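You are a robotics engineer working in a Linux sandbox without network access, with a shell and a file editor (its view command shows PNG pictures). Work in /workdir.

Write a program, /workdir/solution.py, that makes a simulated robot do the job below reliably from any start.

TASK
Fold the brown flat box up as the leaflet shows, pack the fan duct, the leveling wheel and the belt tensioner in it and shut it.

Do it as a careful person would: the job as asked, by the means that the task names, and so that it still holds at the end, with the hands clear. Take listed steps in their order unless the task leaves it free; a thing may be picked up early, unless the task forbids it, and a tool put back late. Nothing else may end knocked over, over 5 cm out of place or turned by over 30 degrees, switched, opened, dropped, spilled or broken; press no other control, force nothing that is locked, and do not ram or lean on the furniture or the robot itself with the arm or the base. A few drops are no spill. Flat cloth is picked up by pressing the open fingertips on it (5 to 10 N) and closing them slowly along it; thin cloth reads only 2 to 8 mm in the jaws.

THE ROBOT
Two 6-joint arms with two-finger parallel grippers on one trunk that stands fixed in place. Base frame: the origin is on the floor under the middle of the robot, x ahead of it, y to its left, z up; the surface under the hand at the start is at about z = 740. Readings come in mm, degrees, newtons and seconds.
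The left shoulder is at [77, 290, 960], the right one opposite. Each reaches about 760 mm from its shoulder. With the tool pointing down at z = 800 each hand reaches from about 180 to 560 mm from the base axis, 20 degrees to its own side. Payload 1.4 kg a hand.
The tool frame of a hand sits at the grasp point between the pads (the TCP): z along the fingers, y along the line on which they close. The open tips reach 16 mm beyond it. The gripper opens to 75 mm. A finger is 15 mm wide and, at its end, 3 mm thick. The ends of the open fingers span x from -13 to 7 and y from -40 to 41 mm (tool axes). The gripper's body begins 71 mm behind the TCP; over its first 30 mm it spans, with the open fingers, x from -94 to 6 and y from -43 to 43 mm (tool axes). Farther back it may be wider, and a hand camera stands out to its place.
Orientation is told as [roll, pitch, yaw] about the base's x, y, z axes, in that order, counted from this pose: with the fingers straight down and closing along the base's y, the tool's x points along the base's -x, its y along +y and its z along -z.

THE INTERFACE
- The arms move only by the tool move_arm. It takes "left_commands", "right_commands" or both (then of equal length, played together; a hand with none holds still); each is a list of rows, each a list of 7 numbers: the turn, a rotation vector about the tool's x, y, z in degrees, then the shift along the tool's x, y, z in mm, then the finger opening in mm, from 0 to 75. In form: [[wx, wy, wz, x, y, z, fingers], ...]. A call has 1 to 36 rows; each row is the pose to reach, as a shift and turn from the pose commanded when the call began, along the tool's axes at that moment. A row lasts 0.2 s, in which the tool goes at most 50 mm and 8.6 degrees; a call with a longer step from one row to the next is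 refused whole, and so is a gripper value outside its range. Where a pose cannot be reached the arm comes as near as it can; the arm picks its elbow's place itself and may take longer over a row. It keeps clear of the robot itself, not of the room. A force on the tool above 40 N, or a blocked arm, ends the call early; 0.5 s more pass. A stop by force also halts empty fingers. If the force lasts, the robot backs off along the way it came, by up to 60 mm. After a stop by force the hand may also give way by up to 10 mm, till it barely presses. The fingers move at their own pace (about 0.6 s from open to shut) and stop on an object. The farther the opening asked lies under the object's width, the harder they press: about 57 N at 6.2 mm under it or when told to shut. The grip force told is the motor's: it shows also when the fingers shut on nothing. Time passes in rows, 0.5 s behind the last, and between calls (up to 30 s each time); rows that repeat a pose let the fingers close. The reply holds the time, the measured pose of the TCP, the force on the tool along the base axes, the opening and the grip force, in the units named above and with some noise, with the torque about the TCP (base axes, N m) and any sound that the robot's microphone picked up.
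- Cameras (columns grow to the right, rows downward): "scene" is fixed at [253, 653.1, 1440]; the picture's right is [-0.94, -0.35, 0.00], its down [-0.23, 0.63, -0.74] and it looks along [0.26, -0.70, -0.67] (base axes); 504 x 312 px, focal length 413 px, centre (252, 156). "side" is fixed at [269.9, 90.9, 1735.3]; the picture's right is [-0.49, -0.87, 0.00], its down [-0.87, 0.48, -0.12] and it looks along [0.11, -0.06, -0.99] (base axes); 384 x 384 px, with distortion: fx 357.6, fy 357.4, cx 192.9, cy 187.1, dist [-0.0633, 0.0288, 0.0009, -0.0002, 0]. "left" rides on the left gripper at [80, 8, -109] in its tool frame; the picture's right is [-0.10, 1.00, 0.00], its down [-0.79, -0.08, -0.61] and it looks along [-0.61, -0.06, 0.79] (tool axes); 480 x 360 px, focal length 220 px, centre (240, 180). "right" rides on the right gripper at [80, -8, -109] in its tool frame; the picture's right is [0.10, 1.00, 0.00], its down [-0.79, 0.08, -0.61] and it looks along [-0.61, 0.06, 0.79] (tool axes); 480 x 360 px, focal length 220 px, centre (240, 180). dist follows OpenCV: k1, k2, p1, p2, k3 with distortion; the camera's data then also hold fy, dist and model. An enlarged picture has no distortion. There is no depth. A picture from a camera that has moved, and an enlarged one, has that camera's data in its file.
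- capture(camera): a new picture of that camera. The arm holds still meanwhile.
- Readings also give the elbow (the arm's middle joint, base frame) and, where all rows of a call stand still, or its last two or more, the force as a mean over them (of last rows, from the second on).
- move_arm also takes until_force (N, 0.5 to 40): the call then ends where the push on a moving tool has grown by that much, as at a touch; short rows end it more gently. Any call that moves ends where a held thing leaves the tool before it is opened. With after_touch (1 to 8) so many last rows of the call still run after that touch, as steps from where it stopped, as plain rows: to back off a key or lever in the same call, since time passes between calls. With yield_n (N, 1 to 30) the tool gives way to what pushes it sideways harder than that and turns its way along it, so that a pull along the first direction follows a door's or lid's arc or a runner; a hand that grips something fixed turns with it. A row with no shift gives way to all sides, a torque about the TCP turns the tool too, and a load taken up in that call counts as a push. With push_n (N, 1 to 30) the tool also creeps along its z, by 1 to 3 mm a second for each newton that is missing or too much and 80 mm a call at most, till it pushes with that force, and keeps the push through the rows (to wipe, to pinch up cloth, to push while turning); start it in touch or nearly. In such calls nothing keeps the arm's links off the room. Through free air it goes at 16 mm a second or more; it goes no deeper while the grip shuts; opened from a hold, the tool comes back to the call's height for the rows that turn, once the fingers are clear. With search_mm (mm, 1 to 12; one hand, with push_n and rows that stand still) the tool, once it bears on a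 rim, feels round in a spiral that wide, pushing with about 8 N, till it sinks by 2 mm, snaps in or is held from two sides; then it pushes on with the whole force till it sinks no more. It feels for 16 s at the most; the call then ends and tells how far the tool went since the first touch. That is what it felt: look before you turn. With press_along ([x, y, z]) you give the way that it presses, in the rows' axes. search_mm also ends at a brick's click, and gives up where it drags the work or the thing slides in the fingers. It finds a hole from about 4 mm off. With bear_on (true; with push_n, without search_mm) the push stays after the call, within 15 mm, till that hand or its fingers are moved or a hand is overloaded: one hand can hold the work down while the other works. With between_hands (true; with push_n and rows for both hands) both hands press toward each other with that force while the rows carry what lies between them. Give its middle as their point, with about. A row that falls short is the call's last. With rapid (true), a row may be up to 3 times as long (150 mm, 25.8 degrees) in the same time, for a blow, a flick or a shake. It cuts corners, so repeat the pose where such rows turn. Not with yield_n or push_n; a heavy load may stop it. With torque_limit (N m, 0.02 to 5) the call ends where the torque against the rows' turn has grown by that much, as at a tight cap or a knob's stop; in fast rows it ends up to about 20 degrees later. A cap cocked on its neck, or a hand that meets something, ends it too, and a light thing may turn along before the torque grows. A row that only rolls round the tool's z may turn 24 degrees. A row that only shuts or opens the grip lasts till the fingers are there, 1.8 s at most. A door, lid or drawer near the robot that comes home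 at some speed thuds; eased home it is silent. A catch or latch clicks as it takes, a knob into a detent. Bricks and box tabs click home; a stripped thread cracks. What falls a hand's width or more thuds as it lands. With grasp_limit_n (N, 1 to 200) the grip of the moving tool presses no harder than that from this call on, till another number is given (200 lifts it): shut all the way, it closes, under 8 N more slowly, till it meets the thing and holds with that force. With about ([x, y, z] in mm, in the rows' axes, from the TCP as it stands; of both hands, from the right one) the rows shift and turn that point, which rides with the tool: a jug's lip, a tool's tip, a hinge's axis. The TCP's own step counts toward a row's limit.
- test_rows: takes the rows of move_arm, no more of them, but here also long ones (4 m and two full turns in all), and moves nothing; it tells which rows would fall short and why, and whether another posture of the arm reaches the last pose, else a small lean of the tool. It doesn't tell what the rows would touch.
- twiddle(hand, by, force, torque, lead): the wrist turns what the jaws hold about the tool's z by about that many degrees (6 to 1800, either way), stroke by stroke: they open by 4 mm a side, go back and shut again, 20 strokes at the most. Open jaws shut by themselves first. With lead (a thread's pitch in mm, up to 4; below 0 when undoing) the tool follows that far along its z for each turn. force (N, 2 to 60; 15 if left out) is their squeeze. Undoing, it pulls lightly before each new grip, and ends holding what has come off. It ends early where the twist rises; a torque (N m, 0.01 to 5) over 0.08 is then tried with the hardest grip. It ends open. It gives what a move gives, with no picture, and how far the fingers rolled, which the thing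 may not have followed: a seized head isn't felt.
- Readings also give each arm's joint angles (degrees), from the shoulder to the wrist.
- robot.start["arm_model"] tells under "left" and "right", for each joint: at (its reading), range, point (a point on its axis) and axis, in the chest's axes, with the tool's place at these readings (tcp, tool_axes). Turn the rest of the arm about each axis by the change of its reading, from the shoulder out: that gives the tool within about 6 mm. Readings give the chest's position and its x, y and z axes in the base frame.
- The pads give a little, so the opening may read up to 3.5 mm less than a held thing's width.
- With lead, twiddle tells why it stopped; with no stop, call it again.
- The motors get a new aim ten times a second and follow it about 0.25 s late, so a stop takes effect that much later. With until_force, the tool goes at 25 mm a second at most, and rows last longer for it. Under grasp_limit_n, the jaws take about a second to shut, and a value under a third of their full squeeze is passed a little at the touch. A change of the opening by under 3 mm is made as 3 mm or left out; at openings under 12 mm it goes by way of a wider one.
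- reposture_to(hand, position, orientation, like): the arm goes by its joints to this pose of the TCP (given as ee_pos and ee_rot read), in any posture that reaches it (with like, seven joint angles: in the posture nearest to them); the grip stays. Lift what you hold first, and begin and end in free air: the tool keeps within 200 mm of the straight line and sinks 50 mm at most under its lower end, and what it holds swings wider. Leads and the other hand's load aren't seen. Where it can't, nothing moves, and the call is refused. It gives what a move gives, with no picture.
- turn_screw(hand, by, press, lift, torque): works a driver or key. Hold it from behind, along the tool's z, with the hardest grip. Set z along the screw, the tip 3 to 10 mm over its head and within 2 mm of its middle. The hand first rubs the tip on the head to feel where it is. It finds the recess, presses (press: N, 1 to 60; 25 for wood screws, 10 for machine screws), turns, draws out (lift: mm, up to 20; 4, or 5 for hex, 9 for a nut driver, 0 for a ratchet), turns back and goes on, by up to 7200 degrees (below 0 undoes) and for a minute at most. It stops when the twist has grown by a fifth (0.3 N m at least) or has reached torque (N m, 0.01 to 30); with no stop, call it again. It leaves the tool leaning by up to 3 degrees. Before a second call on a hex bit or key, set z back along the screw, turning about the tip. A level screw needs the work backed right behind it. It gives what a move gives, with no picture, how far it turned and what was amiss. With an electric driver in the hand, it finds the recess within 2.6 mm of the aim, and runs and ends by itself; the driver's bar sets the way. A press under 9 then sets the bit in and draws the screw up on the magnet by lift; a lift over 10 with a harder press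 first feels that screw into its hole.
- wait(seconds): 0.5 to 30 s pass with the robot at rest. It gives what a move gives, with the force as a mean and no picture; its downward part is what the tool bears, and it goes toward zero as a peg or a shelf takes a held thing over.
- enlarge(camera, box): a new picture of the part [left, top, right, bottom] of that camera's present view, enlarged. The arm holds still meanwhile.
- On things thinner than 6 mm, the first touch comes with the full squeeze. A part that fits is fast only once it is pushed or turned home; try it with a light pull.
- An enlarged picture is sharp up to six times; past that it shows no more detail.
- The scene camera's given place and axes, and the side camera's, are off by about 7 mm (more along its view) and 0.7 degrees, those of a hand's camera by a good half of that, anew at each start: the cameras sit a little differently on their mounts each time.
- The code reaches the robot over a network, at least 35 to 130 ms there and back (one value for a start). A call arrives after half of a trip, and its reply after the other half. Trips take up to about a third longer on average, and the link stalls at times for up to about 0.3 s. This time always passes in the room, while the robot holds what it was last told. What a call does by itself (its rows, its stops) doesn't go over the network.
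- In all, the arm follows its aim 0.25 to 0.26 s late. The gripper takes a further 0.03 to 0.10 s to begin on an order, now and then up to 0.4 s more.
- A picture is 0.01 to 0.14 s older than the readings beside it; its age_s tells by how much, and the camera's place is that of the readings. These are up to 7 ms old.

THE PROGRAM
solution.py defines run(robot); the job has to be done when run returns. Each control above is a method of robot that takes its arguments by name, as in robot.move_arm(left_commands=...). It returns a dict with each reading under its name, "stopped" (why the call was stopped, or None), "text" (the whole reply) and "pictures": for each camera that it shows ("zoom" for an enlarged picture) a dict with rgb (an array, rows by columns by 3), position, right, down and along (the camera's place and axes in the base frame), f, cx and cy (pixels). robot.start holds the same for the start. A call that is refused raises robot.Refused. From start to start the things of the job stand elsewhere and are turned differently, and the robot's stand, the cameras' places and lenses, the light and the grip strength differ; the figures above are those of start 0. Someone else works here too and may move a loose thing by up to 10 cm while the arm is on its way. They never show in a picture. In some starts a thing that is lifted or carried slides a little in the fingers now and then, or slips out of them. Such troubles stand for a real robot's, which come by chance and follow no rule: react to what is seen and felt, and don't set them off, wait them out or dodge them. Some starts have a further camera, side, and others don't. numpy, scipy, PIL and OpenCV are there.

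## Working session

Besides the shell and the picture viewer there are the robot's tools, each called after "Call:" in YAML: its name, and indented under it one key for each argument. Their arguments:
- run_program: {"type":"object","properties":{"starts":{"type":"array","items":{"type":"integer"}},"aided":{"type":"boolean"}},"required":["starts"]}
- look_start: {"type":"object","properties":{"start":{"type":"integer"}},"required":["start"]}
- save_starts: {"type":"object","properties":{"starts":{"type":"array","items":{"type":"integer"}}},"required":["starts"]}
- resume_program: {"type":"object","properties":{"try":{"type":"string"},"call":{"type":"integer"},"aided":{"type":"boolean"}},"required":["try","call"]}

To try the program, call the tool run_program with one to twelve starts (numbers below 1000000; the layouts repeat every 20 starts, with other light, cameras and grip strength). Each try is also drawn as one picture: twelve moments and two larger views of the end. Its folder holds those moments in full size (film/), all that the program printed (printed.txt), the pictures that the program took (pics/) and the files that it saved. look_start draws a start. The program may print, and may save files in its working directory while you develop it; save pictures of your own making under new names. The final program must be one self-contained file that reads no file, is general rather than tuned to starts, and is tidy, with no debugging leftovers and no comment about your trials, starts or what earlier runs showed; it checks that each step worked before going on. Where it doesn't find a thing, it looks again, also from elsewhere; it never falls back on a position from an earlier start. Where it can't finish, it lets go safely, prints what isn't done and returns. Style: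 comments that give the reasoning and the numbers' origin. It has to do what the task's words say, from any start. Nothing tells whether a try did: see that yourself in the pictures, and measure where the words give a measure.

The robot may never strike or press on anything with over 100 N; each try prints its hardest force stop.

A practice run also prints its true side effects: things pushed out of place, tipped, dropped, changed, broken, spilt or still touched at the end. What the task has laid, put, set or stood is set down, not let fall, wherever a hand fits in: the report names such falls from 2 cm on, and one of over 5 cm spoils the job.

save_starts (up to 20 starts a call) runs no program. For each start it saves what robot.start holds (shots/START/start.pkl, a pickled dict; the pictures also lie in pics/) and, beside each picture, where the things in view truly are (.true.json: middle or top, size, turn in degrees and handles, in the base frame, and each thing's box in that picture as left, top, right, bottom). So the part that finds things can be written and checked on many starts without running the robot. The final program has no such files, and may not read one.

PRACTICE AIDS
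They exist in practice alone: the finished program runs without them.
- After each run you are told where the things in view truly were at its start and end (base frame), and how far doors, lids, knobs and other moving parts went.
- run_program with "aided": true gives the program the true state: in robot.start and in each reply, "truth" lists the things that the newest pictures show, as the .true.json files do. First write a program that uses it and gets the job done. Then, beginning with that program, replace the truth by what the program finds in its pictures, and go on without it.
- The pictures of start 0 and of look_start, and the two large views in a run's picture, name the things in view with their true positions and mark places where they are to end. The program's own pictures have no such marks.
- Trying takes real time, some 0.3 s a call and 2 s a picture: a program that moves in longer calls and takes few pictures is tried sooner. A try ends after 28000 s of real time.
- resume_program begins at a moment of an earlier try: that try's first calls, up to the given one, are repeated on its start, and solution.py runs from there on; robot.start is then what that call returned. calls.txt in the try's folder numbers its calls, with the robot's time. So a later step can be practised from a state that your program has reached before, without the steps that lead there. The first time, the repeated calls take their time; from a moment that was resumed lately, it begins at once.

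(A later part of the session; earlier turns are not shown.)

View /workdir/v/a.png

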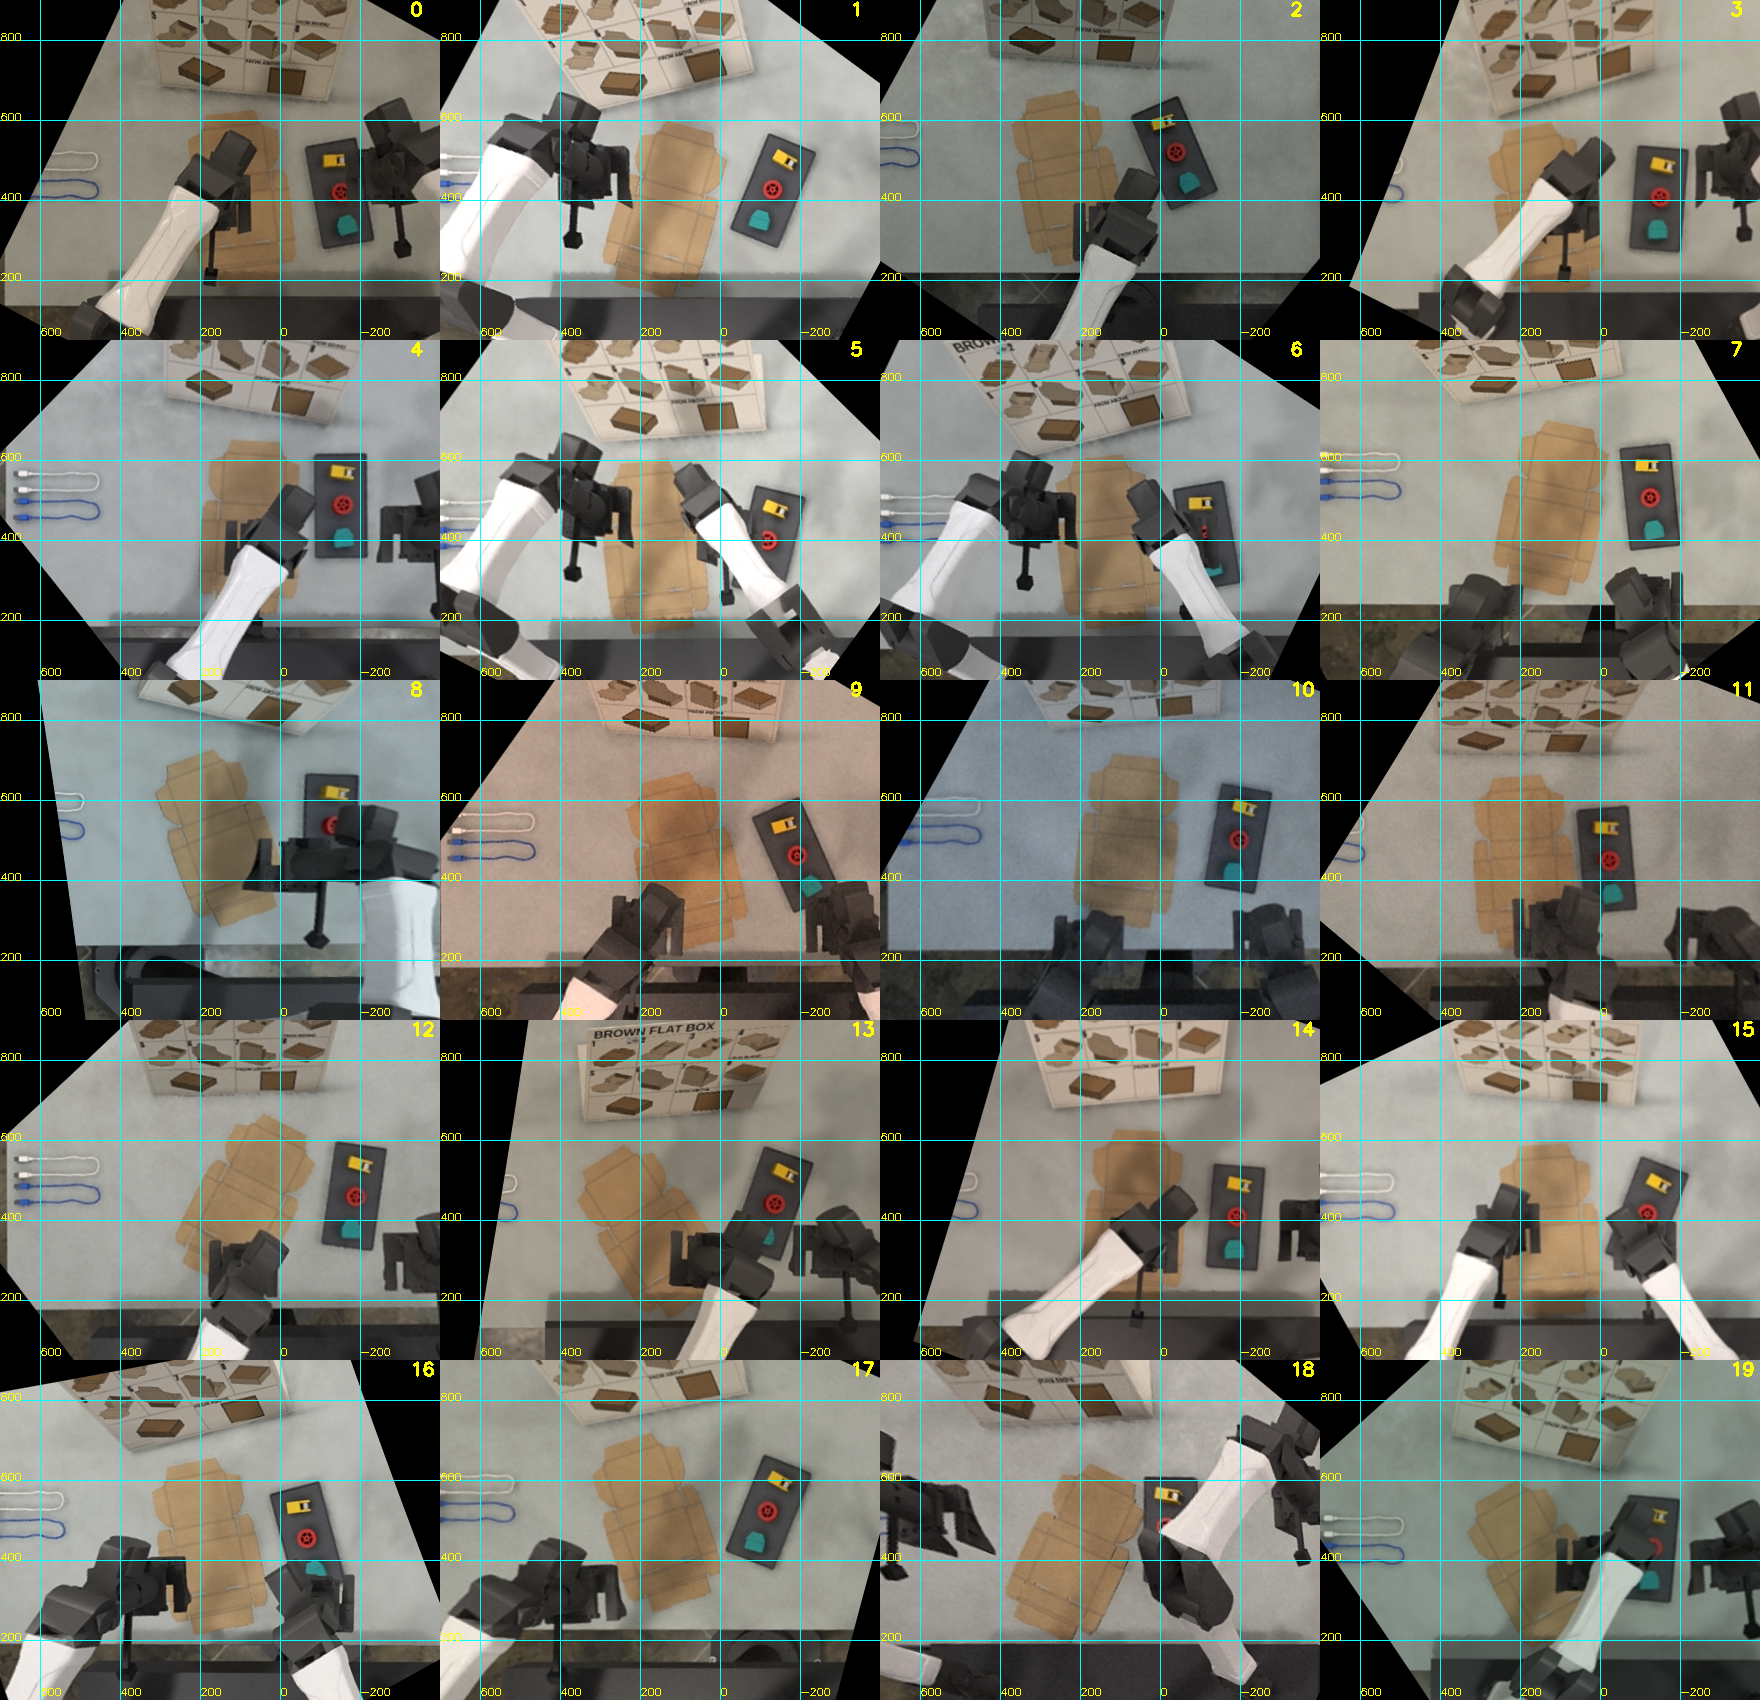

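```bash
cd /workdir; ls; ls dev runs v; cat dev/lib0.py dev/bot0.py
```

```text
__pycache__
dev
mos.py
pics
runs
shots
solution.py
start0
tr.py
v
dev:
bot0.py
e1.py
e2.py
g1.py
g2.py
lib0.py
mk.sh

runs:
002_start0
003_start0
004_start0
005_start0
006_start0
007_start0
008_start0
009_start0
010_start0
011_start0
012_start0

v:
a.png
all_left.png
all_right.png
all_scene.png
all_side.png
b.png
import numpy as np, pickle, time
import cv2
from scipy.spatial.transform import Rotation as Rot
np.set_printoptions(precision=1, suppress=True, linewidth=160)
DOWN = np.diag([-1.0, 1.0, -1.0])
def rot(axis, deg):
    a = np.asarray(axis, float)
    return cv2.Rodrigues(a / np.linalg.norm(a) * np.radians(deg))[0]
def rvec(R): return np.degrees(Rot.from_matrix(R).as_rotvec())
def rmat(v): return cv2.Rodrigues(np.radians(np.asarray(v, float)))[0]
X, Y, Z = np.eye(3)
def rpy(r, p, y): return rot(Z, y) @ rot(Y, p) @ rot(X, r) @ DOWN
def to_rpy(R): return Rot.from_matrix(R @ DOWN).as_euler('xyz', degrees=True)
def pose(p, R=np.eye(3)):
    T = np.eye(4); T[:3, :3] = R; T[:3, 3] = p; return T
def inv(T): return pose(-T[:3, :3].T @ T[:3, 3], T[:3, :3].T)
def app(T, p): return np.asarray(p, float) @ T[:3, :3].T + T[:3, 3]
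def blend(A, B, s):
    return pose(A[:3, 3] + s * (B[:3, 3] - A[:3, 3]), A[:3, :3] @ rmat(s * rvec(A[:3, :3].T @ B[:3, :3])))
def unit(v): v = np.asarray(v, float); return v / np.linalg.norm(v)
def frame(z, x):
    z = unit(z); x = unit(np.asarray(x, float) - z * np.dot(x, z))
    return np.column_stack([x, np.cross(z, x), z])
J = [0, 1, 3, 4, 5, 6]
class Kin:
    def __init__(s, start, hand):
        m = start['arm_model'][hand]
        s.chest = pose(start['chest position'], np.array(start['chest axes']).T)
        s.at = np.array(m['at'])[J]; s.rng = np.array(m['range'])[J]
        s.pt = np.array(m['point'])[J]; s.ax = np.array([unit(m['axis'][j]) for j in J])
        ta = np.array(m['tool_axes'])
        s.tool = pose(m['tcp'], frame(ta[2], ta[0]))
    def chain(s, q):
        T = s.chest; P = []; A = []
        for k in range(6):
            P.append(app(T, s.pt[k])); A.append(T[:3, :3] @ s.ax[k])
            R = cv2.Rodrigues(s.ax[k] * np.radians(q[k] - s.at[k]))[0]
            T = T @ pose(s.pt[k] - R @ s.pt[k], R)
        return T @ s.tool, np.array(P), np.array(A)
    def fk(s, q): return s.chain(q)[0]
    def jac(s, q):
        T, P, A = s.chain(q)
        return T, np.vstack([np.cross(A, T[:3, 3] - P).T, A.T])
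    def ik(s, T, q=None, it=60):
        q = np.array(s.at if q is None else q, float)
        W = np.array([1, 1, 1, 200, 200, 200.])
        for _ in range(it):
            F, Jm = s.jac(q)
            e = np.r_[T[:3, 3] - F[:3, 3], np.radians(rvec(T[:3, :3] @ F[:3, :3].T))] * W
            if np.linalg.norm(e) < 0.02: break
            Jm = Jm * W[:, None]
            d = np.degrees(np.linalg.solve(Jm.T @ Jm + 25 * np.eye(6), Jm.T @ e))
            d *= min(1, 20 / np.abs(d).max())
            q = np.clip(q + d, s.rng[:, 0], s.rng[:, 1])
        return q, np.linalg.norm(e)
    def margin(s, q): return np.minimum(q - s.rng[:, 0], s.rng[:, 1] - q).min()
STIFF = np.array([75, 75, 75, 13, 12, 12.])
def pressing(K, T, F, q0=None):
    q, e = K.ik(T, q0)
    if e > 1: print('  unreachable', T[:3, 3], e, q)
    Jm = K.jac(q)[1]
    return K.fk(q + np.degrees(Jm[:3].T @ np.asarray(F, float) / 1000 / STIFF))
def project(cam, P):
    D = np.asarray(P, float) - cam['position']
    d = D @ cam['along']; dd = np.maximum(d, 1e-3)
    x = D @ cam['right'] / dd; y = D @ cam['down'] / dd
    if 'dist' in cam:
        k1, k2, p1, p2, k3 = cam['dist']; r2 = np.minimum(x * x + y * y, 1.5)
        g = 1 + r2 * (k1 + r2 * (k2 + r2 * k3))
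        x, y = x * g + 2 * p1 * x * y + p2 * (r2 + 2 * x * x), y * g + p1 * (r2 + 2 * y * y) + 2 * p2 * x * y
    return np.stack([cam['cx'] - .5 + cam['f'] * x, cam['cy'] - .5 + cam.get('fy', cam['f']) * y], -1), d
HANDS = ('left', 'right')
class Bot:
    def __init__(s, robot):
        s.r = robot; s.last = robot.start
        s.cmd = {h: s.read(h) for h in HANDS}
        s.gap = {h: robot.start[h + '_finger_gap'] for h in HANDS}
        s.log = []; s.n = 0
    def read(s, h): return pose(s.last[h + '_ee_pos'], rpy(*s.last[h + '_ee_rot']))
    def q(s, h): return np.array(s.last[h + '_joint angles'])[J]
    def rows(s, h, Ts, gs):
        I = inv(s.cmd[h])
        return [[*map(float, rvec((I @ T)[:3, :3])), *map(float, (I @ T)[:3, 3]), float(g)] for T, g in zip(Ts, gs)]
    def go(s, left=None, right=None, gl=None, gr=None, mm=30, deg=7, hold=0, **kw):
        W = {h: (w if isinstance(w, list) else [w]) for h, w in zip(HANDS, (left, right)) if w is not None}
        G = dict(zip(HANDS, (gl, gr)))
        for h in HANDS:
            if G[h] is not None:
                s.gap[h] = G[h]; W.setdefault(h, [s.cmd[h]])
        n = max(map(len, W.values()))
        W = {h: [s.cmd[h]] + w + [w[-1]] * (n - len(w)) for h, w in W.items()}
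        P = {h: [] for h in W}
        for i in range(n):
            k = 1
            for w in W.values():
                D = inv(w[i]) @ w[i + 1]
                k = max(k, int(np.ceil(max(np.linalg.norm(D[:3, 3]) / mm, np.linalg.norm(rvec(D[:3, :3])) / deg))))
            for h, w in W.items(): P[h] += [blend(w[i], w[i + 1], (j + 1) / k) for j in range(k)]
        for h in P: P[h] += [P[h][-1]] * hold
        N = len(next(iter(P.values())))
        for a in range(0, N, 36):
            arg = {h + '_commands': s.rows(h, p[a:a + 36], [s.gap[h]] * 36) for h, p in P.items()}
            s.last = s.r.move_arm(**arg, **kw); s.n += 1
            for h, p in P.items(): s.cmd[h] = p[a:a + 36][-1]
            s.log.append(dict(cmd={h: s.cmd[h].copy() for h in HANDS}, **{k: v for k, v in s.last.items() if k != 'pictures'}))
            extra = [k for k in s.last if not k.startswith(('left_', 'right_', 'chest', 'time_s', 'text', 'truth', 'pictures', 'stopped', 'left joints', 'right joints', 'stops so'))]
            if extra or s.last['stopped']: print('  !', s.n, s.last['stopped'], [(k, s.last[k]) for k in extra])
            if s.last['stopped'] or any('reach' in k for k in extra):
                for h in P: s.cmd[h] = s.read(h)
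                break
        return s.last
    def cap(s, cam, box=None):
        r = s.r.capture(camera=cam) if box is None else s.r.enlarge(camera=cam, box=box)
        s.n += 1
        p = r['pictures'][cam if box is None else 'zoom']
        s.truth = r.get('truth')
        s.log.append(dict(cam=cam, n=s.n, pic=p, truth=r.get('truth'), cmd={h: s.cmd[h].copy() for h in HANDS}, **{k: v for k, v in s.last.items() if k not in ('pictures', 'truth')}))
        return p
    def show(s, h, tag=''):
        T = s.read(h); C = s.cmd[h]
        print(tag, s.n, h[0], 'p', T[:3, 3], 'dp', T[:3, 3] - C[:3, 3], 'dr', rvec(T[:3, :3] @ C[:3, :3].T), 'F', np.array(s.last[h + '_force']), 'g', s.last[h + '_finger_gap'])
    def save(s): pickle.dump(s.log, open('log.pkl', 'wb'))
SHORT={'left side':'LS','right side':'RS','front wall':'FW','wall top':'WT','inner wall':'IW','back wall':'BW','lid':'LID','lid flap':'LF','left front ear':'LFE','right front ear':'RFE','left back ear':'LBE','right back ear':'RBE','left lid wing':'LW','right lid wing':'RW'}
def tshort(tr):
    if not tr: return ''
    tr = tr['things'] if isinstance(tr, dict) else tr
    o = []
    for t in tr:
        if t['name'] == 'brown flat box': o.insert(0, 'box %s %s t%s' % ([int(v) for v in t['centre']], t['yaw'] + 90, t['tilt']))
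        elif 'now' in t and abs(t['now']) > 0.6: o.append('%s %.0f' % (SHORT.get(t['name'][15:], t['name']), t['now']))
    return ' '.join(o)
def tbox(tr):
    t = [t for t in tr if t['name'] == 'brown flat box'][0]
    return pose([t['centre'][0], t['centre'][1], 740], rot(Z, t['yaw'] + 90))
def zoom_at(b, cam, P, half=42):
    c = b.r.start['pictures'][cam]; d = np.asarray(P, float) - c['position']
    u = c['cx'] + c['f'] * (d @ c['right']) / (d @ c['along']); v = c['cy'] + c['f'] * (d @ c['down']) / (d @ c['along'])
    h, w = c['rgb'].shape[:2]; hv = half * h / w
    u = np.clip(u, half, w - half); v = np.clip(v, hv, h - hv)
    return b.cap(cam, [int(u - half), int(v - hv), int(u + half), int(v + hv)])
```

```bash
cd /workdir; cat dev/e2.py; cat dev/mk.sh; cat tr.py; cat mos.py
```

```text
def ang(b, name):
    for t in b.last['truth']:
        if t['name'] == 'brown flat box ' + name: return t['now']
def run(robot):
    b = Bot(robot)
    K = {h: Kin(robot.start, h) for h in HANDS}
    B = tbox(robot.start['truth'])
    def tip(h, p, R, F=(0, 0, 0), off=0): return pressing(K[h], B @ pose(np.array(p, float) - R @ [0, off, 16], R), B[:3, :3] @ F)
    L = lambda *a: tip('left', *a)
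    RL = rot(X, -25) @ DOWN
    b.go(left=[L([0, 20, 40], RL), L([0, 20, 6], RL), L([0, 20, 3], RL, [0, 0, -24])], gl=0)
    for tilt, g, N in ((40, 75, 12), (12, 0, 14), (15, 75, 10), (15, 75, 17), (5, 75, 20)):
        RR = rot(X, tilt) @ DOWN; off = -g / 2
        R_ = lambda p, F=(0, 0, 0): tip('right', p, RR, F, off)
        b.go(right=[R_([0, -130, 40]), R_([0, -130, 8]), R_([0, -130, 2], [0, 0, -3])], gr=g)
        b.go(right=[R_([0, -120, 2], [0, 4, -3]), R_([0, -119, 2], [0, N, -3])], mm=10)
        out = []
        for a in (0, 3, 6, 9, 12, 15, 19, 24, 30):
            c, s = np.cos(np.radians(a)), np.sin(np.radians(a)); ft = min(0.42 * a, 7) + 1
            b.go(right=R_([0, -119 + 43.5 * (1 - c), 3 + 43.5 * s], [0, N * c + ft * s, -N * s + ft * c]), mm=4)
            p = app(inv(B) @ b.read('right'), [0, off, 16]); F = B[:3, :3].T @ b.last['right_force']
            out.append('%.1f (%.0f,%.1f|%.0f,%.0f)' % (ang(b, 'right side'), p[1], p[2], F[1], F[2]))
            if p[1] > -104: break
        print(tilt, g, N, ' '.join(out))
        b.go(right=[R_([0, -125, 40])]); print('   rel', tshort(b.last['truth']))
        if ang(b, 'right side') > 4: break
    b.save()
cd /workdir/dev; cat "$@" > ../solution.py; python3 -m py_compile ../solution.py
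import json,glob,pickle
for i in range(20):
    T={}
    for f in glob.glob(f'shots/{i}/pics/*.true.json'):
        for t in json.load(open(f))['things']: T[t['name']]=t
    s=pickle.load(open(f'shots/{i}/start.pkl','rb'))
    b=T['brown flat box']
    g=lambda n:(T[n]['centre'][:2],T[n]['yaw']) if n in T else None
    print(i,'box',b['centre'],b['yaw'],b['size'],'| tray',g('spares tray'),'|',[g(n) for n in ('fan duct','leveling wheel','belt tensioner')], s['left_ee_pos'],s['right_ee_pos'],s['chest position'],'side' in s['pictures'])
import sys
from PIL import Image, ImageDraw
# usage: mos.py out cols scale files...
out,cols,sc=sys.argv[1],int(sys.argv[2]),float(sys.argv[3])
fs=sys.argv[4:]
ims=[Image.open(f).convert('RGB') for f in fs]
ims=[i.resize((int(i.width*sc),int(i.height*sc)),Image.LANCZOS) for i in ims]
w=max(i.width for i in ims);h=max(i.height for i in ims)
M=Image.new('RGB',(w*cols,h*((len(ims)+cols-1)//cols)))
for k,i in enumerate(ims):
    ImageDraw.Draw(i).text((2,2),fs[k].split('/')[-1][:-4],fill=(255,255,0))
    M.paste(i,((k%cols)*w,(k//cols)*h))
M.save(out)
```

View /workdir/start0/pics/000_scene.png

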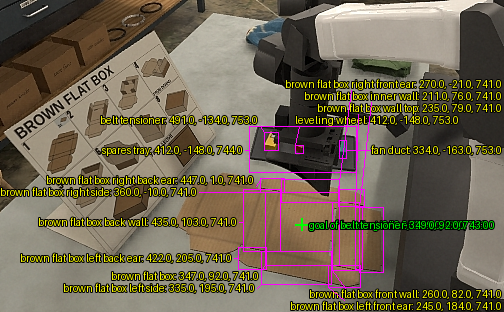

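```bash
cd /workdir; python3 tr.py; ls runs/002_start0 runs/002_start0/pics runs/003_start0/pics runs/004_start0/pics runs/012_start0 runs/012_start0/film; cat shots/0/pics/000_side.true.json | python3 -c "
import json,sys
d=json.load(sys.stdin)
for k in d:
    if k!='things': print(k,d[k])
for t in d['things']: print(t)"
```

```text
0 box [347.0, 92.0, 741.0] -83.0 [163.0, 133.0, 3.0] | tray ([412.0, -148.0], -80.0) | [([334.0, -163.0], -74.0), ([412.0, -148.0], -80.0), ([491.0, -134.0], -88.0)] [306.9, 133.0, 952.8] [359.7, -162.2, 952.3] [0.1, 0.1, 960.0] True
1 box [329.0, 150.0, 741.0] -106.0 [163.0, 133.0, 3.0] | tray None | [([351.0, -102.0], -106.0), ([425.0, -132.0], -112.0), ([499.0, -162.0], -120.0)] [357.4, 172.6, 952.4] [331.8, -517.8, 950.4] [0.2, 0.0, 960.0] True
2 box [417.0, 220.0, 741.0] -79.0 [163.0, 133.0, 3.0] | tray None | [([458.0, -70.0], -61.0), ([532.0, -38.0], -67.0), ([605.0, -7.0], -75.0)] [291.7, 162.8, 1020.6] [365.6, -471.6, 948.8] [0.0, -0.2, 959.9] True
3 box [326.0, 135.0, 741.0] -78.0 [163.0, 133.0, 3.0] | tray ([406.0, -142.0], -95.0) | [([326.0, -135.0], -89.0), ([406.0, -142.0], -95.0), ([485.0, -148.0], -103.0)] [256.2, 96.9, 1021.5] [334.0, -210.4, 989.6] [0.1, -0.0, 960.0] True
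4 box [377.0, 76.0, 741.0] -93.0 [163.0, 133.0, 3.0] | tray ([483.0, -149.0], -89.0) | [([403.0, -149.0], -83.0), ([483.0, -149.0], -89.0), ([563.0, -148.0], -97.0)] [319.1, 94.4, 952.8] [344.4, -192.4, 952.1] [0.0, -0.1, 960.1] True
5 box [345.0, 157.0, 741.0] -84.0 [163.0, 133.0, 3.0] | tray ([407.0, -124.0], -104.0) | [([330.0, -105.0], -98.0), ([407.0, -124.0], -104.0), ([485.0, -144.0], -112.0)] [357.1, 168.5, 952.2] [318.3, -91.6, 952.2] [0.1, -0.2, 960.0] True
6 box [343.0, 132.0, 741.0] -84.0 [163.0, 133.0, 3.0] | tray None | [([331.0, -127.0], -74.0), ([410.0, -113.0], -80.0), ([489.0, -100.0], -88.0)] [357.0, 167.8, 952.0] [307.3, -130.6, 999.1] [0.1, -0.0, 960.0] True
7 box [425.0, 127.0, 741.0] -101.0 [163.0, 133.0, 3.0] | tray ([506.0, -128.0], -84.0) | [([427.0, -137.0], -78.0), ([506.0, -128.0], -84.0), ([586.0, -120.0], -92.0)] [294.7, 155.7, 995.8] [309.3, -123.1, 952.6] [-0.3, 0.2, 960.0] True
8 box [449.0, 145.0, 741.0] -70.0 [163.0, 133.0, 3.0] | tray None | [([446.0, -108.0], -86.0), ([526.0, -111.0], -92.0), ([606.0, -114.0], -100.0)] [383.6, 200.6, 952.1] [335.2, -515.3, 953.6] [0.1, 0.0, 959.8] True
9 box [392.0, 67.0, 741.0] -76.0 [163.0, 133.0, 3.0] | tray ([459.0, -196.0], -66.0) | [([386.0, -228.0], -60.0), ([459.0, -196.0], -66.0), ([532.0, -163.0], -74.0)] [313.9, 111.5, 977.7] [312.8, -238.7, 952.4] [0.1, -0.3, 960.2] True
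10 box [450.0, 88.0, 741.0] -96.0 [163.0, 133.0, 3.0] | tray ([509.0, -193.0], -100.0) | [([430.0, -179.0], -94.0), ([509.0, -193.0], -100.0), ([587.0, -207.0], -108.0)] [316.0, 108.2, 953.0] [333.5, -210.9, 952.4] [0.0, -0.1, 959.9] True
11 box [392.0, 201.0, 741.0] -86.0 [163.0, 133.0, 3.0] | tray ([450.0, -3.0], -86.0) | [([371.0, -8.0], -80.0), ([450.0, -3.0], -86.0), ([530.0, 3.0], -94.0)] [336.2, 206.1, 951.9] [321.9, -85.0, 952.1] [0.1, 0.1, 959.8] True
12 box [404.0, 107.0, 741.0] -117.0 [163.0, 133.0, 3.0] | tray ([463.0, -185.0], -98.0) | [([384.0, -174.0], -92.0), ([463.0, -185.0], -98.0), ([542.0, -197.0], -106.0)] [318.7, 96.7, 952.8] [331.1, -215.0, 979.3] [0.1, 0.1, 960.0] True
13 box [328.0, 144.0, 741.0] -58.0 [163.0, 133.0, 3.0] | tray ([440.0, -133.0], -109.0) | [([364.0, -107.0], -103.0), ([440.0, -133.0], -109.0), ([515.0, -159.0], -117.0)] [303.4, 141.1, 1015.3] [310.7, -120.4, 952.9] [0.0, -0.0, 959.9] True
14 box [354.0, 60.0, 741.0] -93.0 [163.0, 133.0, 3.0] | tray ([404.0, -193.0], -94.0) | [([324.0, -186.0], -88.0), ([404.0, -193.0], -94.0), ([483.0, -199.0], -102.0)] [272.2, 23.9, 953.3] [294.3, -262.1, 1012.0] [0.0, -0.1, 960.0] True
15 box [318.0, 114.0, 741.0] -86.0 [163.0, 133.0, 3.0] | tray ([412.0, -127.0], -111.0) | [([337.0, -98.0], -105.0), ([412.0, -127.0], -111.0), ([487.0, -155.0], -119.0)] [354.8, 168.4, 952.4] [316.5, -107.2, 952.4] [0.0, 0.0, 959.9] True
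16 box [377.0, 181.0, 741.0] -79.0 [163.0, 133.0, 3.0] | tray ([451.0, -59.0], -75.0) | [([374.0, -80.0], -69.0), ([451.0, -59.0], -75.0), ([529.0, -39.0], -83.0)] [345.8, 189.8, 952.3] [314.6, -109.4, 952.6] [0.0, 0.1, 960.0] True
17 box [448.0, 136.0, 741.0] -71.0 [163.0, 133.0, 3.0] | tray None | [([449.0, -100.0], -106.0), ([523.0, -130.0], -112.0), ([597.0, -159.0], -120.0)] [296.3, 153.3, 979.8] [328.0, -521.9, 952.6] [-0.1, -0.1, 959.9] True
18 box [362.0, 222.0, 741.0] -115.0 [163.0, 133.0, 3.0] | tray None | [([385.0, -33.0], -85.0), ([465.0, -34.0], -91.0), ([545.0, -35.0], -99.0)] [336.0, 246.9, 952.1] [369.3, -459.1, 950.6] [-0.2, -0.0, 959.8] True
19 box [346.0, 139.0, 741.0] -60.0 [163.0, 133.0, 3.0] | tray ([436.0, -111.0], -95.0) | [([356.0, -104.0], -89.0), ([436.0, -111.0], -95.0), ([516.0, -118.0], -103.0)] [306.0, 134.8, 983.4] [305.8, -135.0, 973.4] [0.1, 0.0, 959.9] True
runs/002_start0:
calls.txt
film
film.png
pics
printed.txt
solution.py

runs/002_start0/pics:
000_left.json
000_left.png
000_right.json
000_right.png
000_scene.json
000_scene.png
000_side.json
000_side.png
001_zoom.json
001_zoom.png

runs/003_start0/pics:
000_left.json
000_left.png
000_right.json
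000_right.png
000_scene.json
000_scene.png
000_side.json
000_side.png
001_zoom.json
001_zoom.png
002_zoom.json
002_zoom.png
003_zoom.json
003_zoom.png
004_zoom.json
004_zoom.png
005_zoom.json
005_zoom.png
006_zoom.json
006_zoom.png
007_zoom.json
007_zoom.png
008_zoom.json
008_zoom.png
009_zoom.json
009_zoom.png
010_left.json
010_left.png

runs/004_start0/pics:
000_left.json
000_left.png
000_right.json
000_right.png
000_scene.json
000_scene.png
000_side.json
000_side.png
002_side.json
002_side.png
003_zoom.json
003_zoom.png
004_zoom.json
004_zoom.png
005_zoom.json
005_zoom.png
006_zoom.json
006_zoom.png
009_left.json
009_left.png
010_zoom.json
010_zoom.png
012_left.json
012_left.png
013_zoom.json
013_zoom.png
015_left.json
015_left.png
016_zoom.json
016_zoom.png
019_left.json
019_left.png
021_right.json
021_right.png
024_zoom.json
024_zoom.png
025_left.json
025_left.png
027_zoom.json
027_zoom.png
028_left.json
028_left.png
030_zoom.json
030_zoom.png
031_left.json
031_left.png
033_zoom.json
033_zoom.png
034_left.json
034_left.png
037_zoom.json
037_zoom.png
038_left.json
038_left.png
040_zoom.json
040_zoom.png
041_left.json
041_left.png

runs/012_start0:
calls.txt
film
film.png
log.pkl
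pics
printed.txt
solution.py

runs/012_start0/film:
00_0s.png
01_5s.png
02_11s.png
03_11s.png
04_17s.png
05_23s.png
06_28s.png
07_34s.png
08_39s.png
09_39s.png
10_45s.png
11_49s.png
time_s 0.0
{'name': 'brown flat box', 'centre': [347.0, 92.0, 741.0], 'size': [163.0, 133.0, 3.0], 'yaw': -83.0, 'tilt': 0, 'foot_top_z': [740.0, 743.0], 'box': [160, 170, 215, 242]}
{'name': 'fan duct', 'centre': [334.0, -163.0, 753.0], 'size': [48.0, 44.0, 19.0], 'yaw': -74.0, 'tilt': 0, 'foot_top_z': [744.0, 763.0], 'box': [250, 157, 272, 178]}
{'name': 'brown flat box inside', 'top': [349.0, 92.0, 743.0], 'size': [136.0, 96.0], 'yaw': -83.0}
{'name': 'leveling wheel', 'centre': [412.0, -148.0, 753.0], 'size': [46.0, 46.0, 18.0], 'yaw': -80.0, 'tilt': 0, 'foot_top_z': [744.0, 762.0], 'box': [233, 135, 249, 153]}
{'name': 'belt tensioner', 'centre': [491.0, -134.0, 753.0], 'size': [56.0, 28.0, 18.0], 'yaw': -88.0, 'tilt': 0, 'foot_top_z': [744.0, 762.0], 'box': [212, 114, 233, 133]}
{'name': 'spares tray', 'centre': [412.0, -148.0, 744.0], 'size': [130.0, 260.0, 9.0], 'yaw': -80.0, 'tilt': 0, 'foot_top_z': [740.0, 749.0], 'box': [195, 97, 287, 194]}
{'name': 'brown flat box left side', 'centre': [335.0, 195.0, 741.0], 'moves': 'turns', 'axis': [0.99, 0.12, 0.0], 'pivot': [337.0, 173.0, 741.0], 'now': 0.0, 'shut_open': [90.0, 0.0], 'box': [151, 230, 163, 252]}
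{'name': 'brown flat box front wall', 'centre': [260.0, 82.0, 741.0], 'moves': 'turns', 'axis': [-0.12, 0.99, 0.0], 'pivot': [281.0, 84.0, 741.0], 'now': -0.0, 'shut_open': [90.0, 0.0], 'box': [168, 209, 224, 257]}
{'name': 'brown flat box left front ear', 'centre': [245.0, 184.0, 741.0], 'handles': [[226.0, 172.0, 741.0]], 'moves': 'turns', 'axis': [-0.12, 0.99, 0.0], 'pivot': [272.0, 188.0, 741.0], 'now': -0.0, 'shut_open': [90.0, 0.0], 'box': [155, 245, 171, 266]}
{'name': 'brown flat box wall top', 'centre': [235.0, 79.0, 741.0], 'moves': 'turns', 'axis': [-0.12, 0.99, 0.0], 'pivot': [238.0, 79.0, 741.0], 'now': -0.0, 'shut_open': [90.0, 0.0], 'box': [178, 222, 224, 257]}
{'name': 'brown flat box inner wall', 'centre': [211.0, 76.0, 741.0], 'handles': [[198.0, 74.0, 741.0]], 'moves': 'turns', 'axis': [-0.12, 0.99, 0.0], 'pivot': [232.0, 78.0, 741.0], 'now': 0.0, 'shut_open': [90.0, 0.0], 'box': [180, 224, 233, 269]}
{'name': 'brown flat box left back ear', 'centre': [422.0, 205.0, 741.0], 'handles': [[441.0, 198.0, 741.0]], 'moves': 'turns', 'axis': [0.12, -0.99, 0.0], 'pivot': [398.0, 203.0, 741.0], 'now': 0.0, 'shut_open': [90.0, 0.0]}
{'name': 'brown flat box back wall', 'centre': [435.0, 103.0, 741.0], 'moves': 'turns', 'axis': [0.12, -0.99, 0.0], 'pivot': [413.0, 100.0, 741.0], 'now': -0.0, 'shut_open': [90.0, 0.0], 'box': [162, 158, 187, 181]}
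{'name': 'brown flat box right side', 'centre': [360.0, -10.0, 741.0], 'moves': 'turns', 'axis': [-0.99, -0.12, 0.0], 'pivot': [357.0, 11.0, 741.0], 'now': 0.0, 'shut_open': [90.0, 0.0], 'box': [188, 162, 227, 208]}
{'name': 'brown flat box right front ear', 'centre': [270.0, -21.0, 741.0], 'handles': [[249.0, -19.0, 741.0]], 'moves': 'turns', 'axis': [-0.12, 0.99, 0.0], 'pivot': [297.0, -18.0, 741.0], 'now': -0.0, 'shut_open': [90.0, 0.0], 'box': [216, 199, 235, 224]}
{'name': 'brown flat box right back ear', 'centre': [447.0, 1.0, 741.0], 'handles': [[464.0, 7.0, 741.0]], 'moves': 'turns', 'axis': [0.12, -0.99, 0.0], 'pivot': [422.0, -3.0, 741.0], 'now': 0.0, 'shut_open': [90.0, 0.0], 'box': [178, 151, 199, 170]}
```

View /workdir/v/all_side.png

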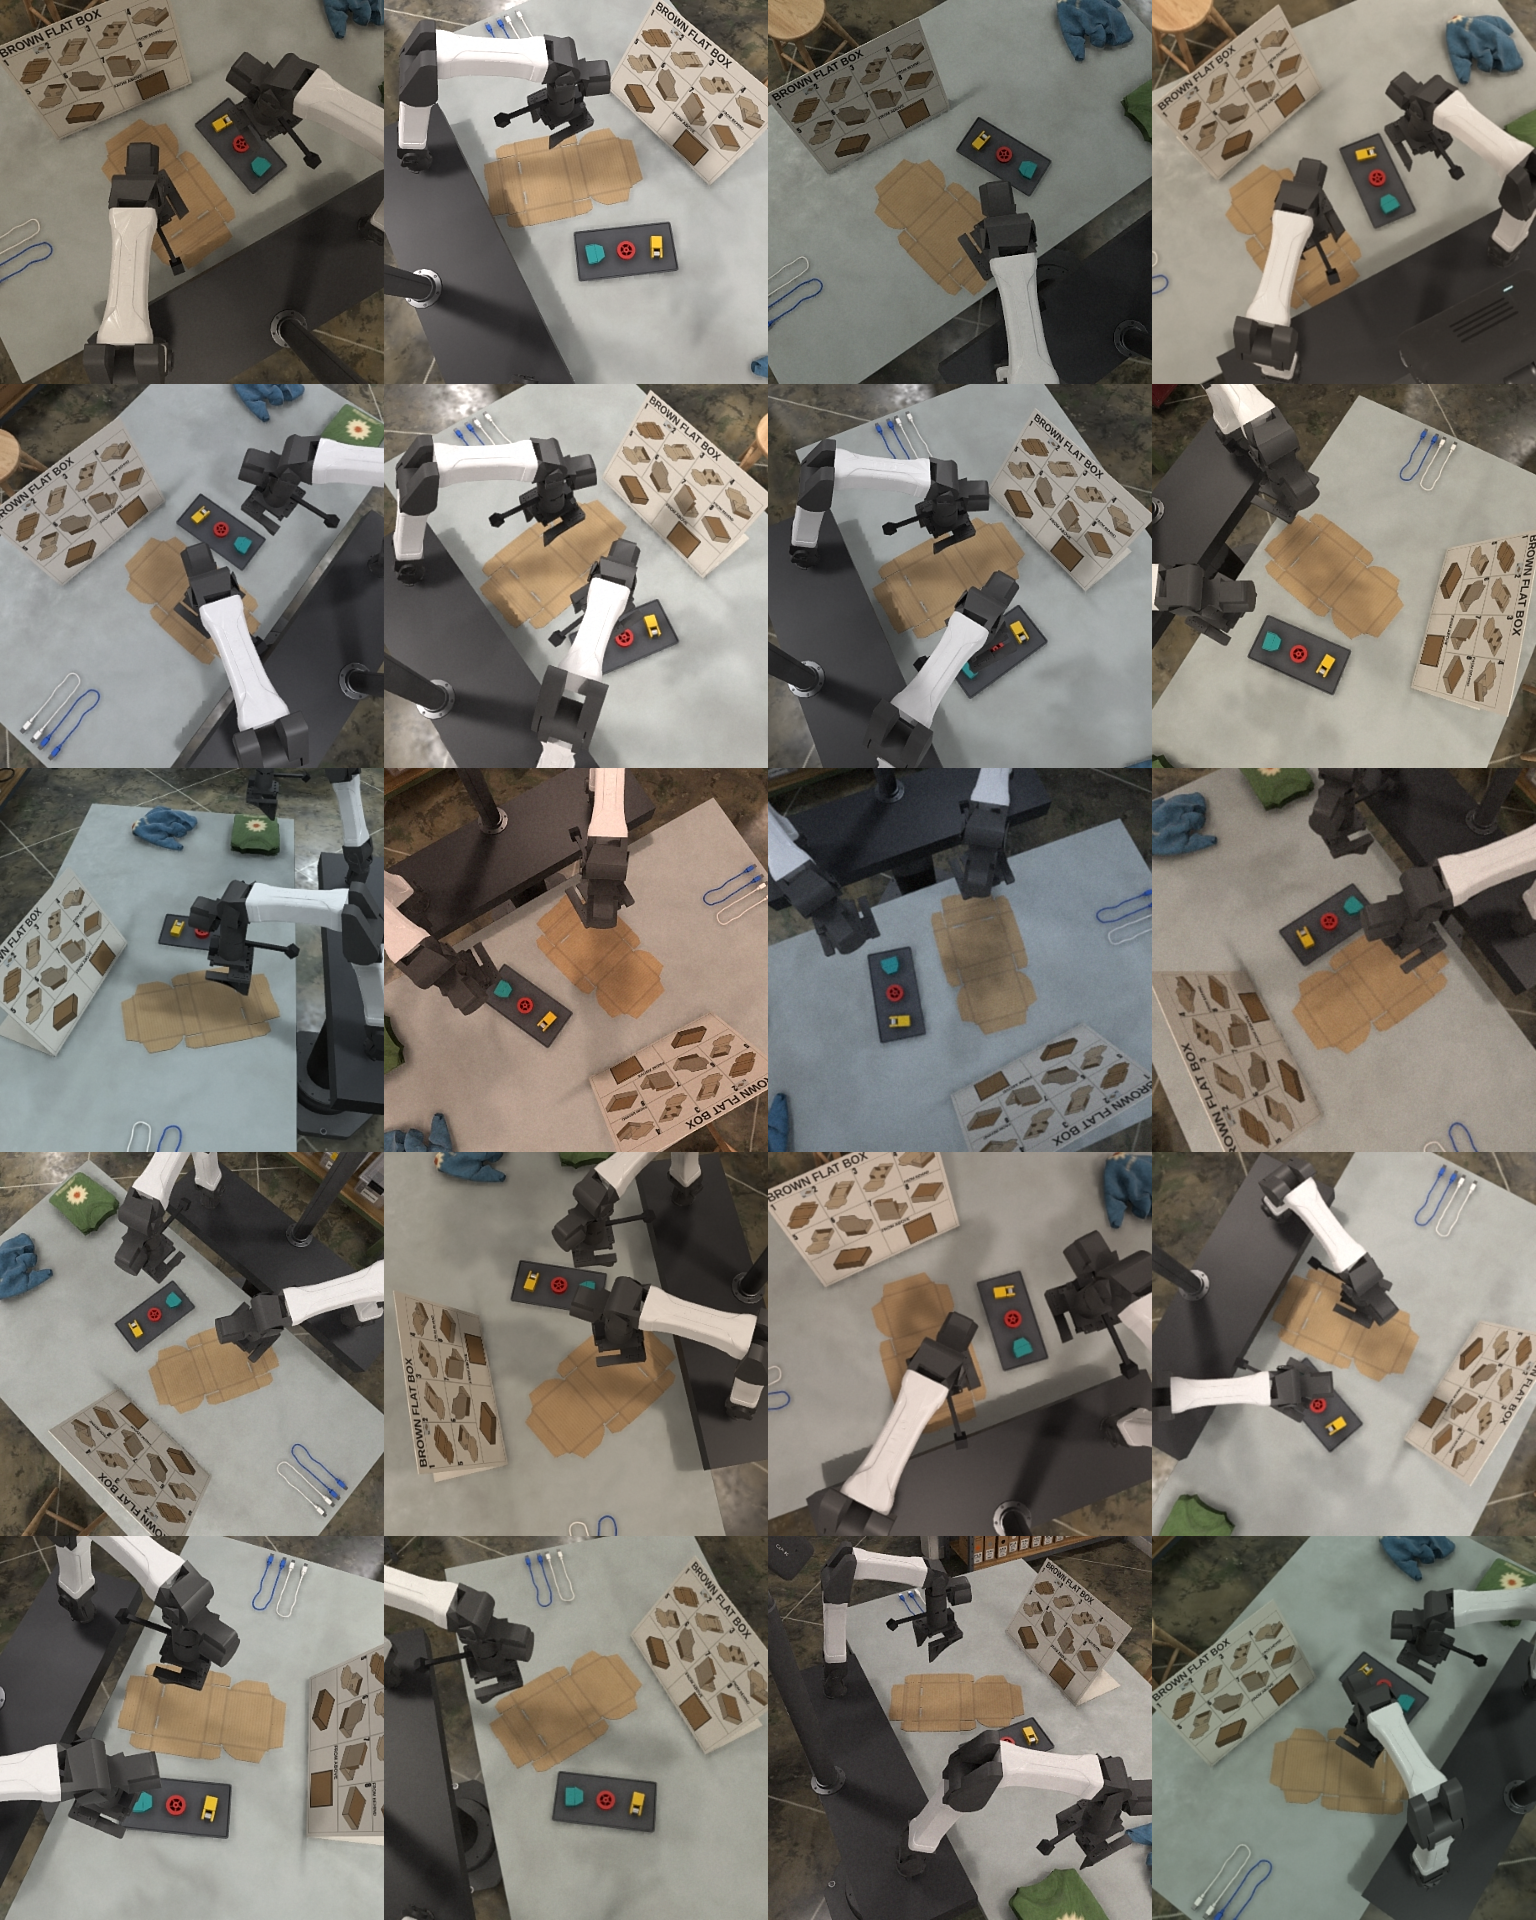

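```bash
cd /workdir; python3 mos.py v/a.png 3 1.0 runs/003_start0/pics/00[1-9]_zoom.png; cat runs/012_start0/printed.txt | head -40
```

```text
40 75 12 0.0 (-118,7.3|-10,0) 0.1 (-118,7.5|-10,-0) 0.7 (-118,8.0|-10,-1) 0.0 (-74,37.7|-0,-0)
   rel box [347, 93, 741] 7.0 t0
12 0 14 1.8 (-117,5.4|-11,-0) 2.2 (-117,5.8|-12,-2) 6.6 (-117,8.9|-10,-3) 10.8 (-116,12.1|-12,-4) 14.5 (-115,15.1|-12,0) 0.1 (-43,48.2|-1,-0)
   rel box [347, 94, 741] 7.0 t0
15 75 10 2.7 (-116,6.0|-4,-1) 4.1 (-115,7.2|-9,-2) 9.5 (-115,11.3|-3,-3) 12.3 (-114,13.2|-7,-2) 0.5 (-59,38.6|-3,1)
   rel box [347, 95, 741] 7.0 t0
15 75 17 3.6 (-113,6.9|-8,-3) 4.8 (-113,7.4|-14,-2) 7.8 (-112,9.8|-13,-2) 13.0 (-111,13.5|-14,-2) 16.9 (-110,16.4|-14,-2) 24.5 (-108,21.8|-13,-0) 31.1 (-106,26.0|-10,0) 43.1 (-101,32.9|-12,4)
   rel box [346, 96, 741] 7.0 t0 RS 22
```

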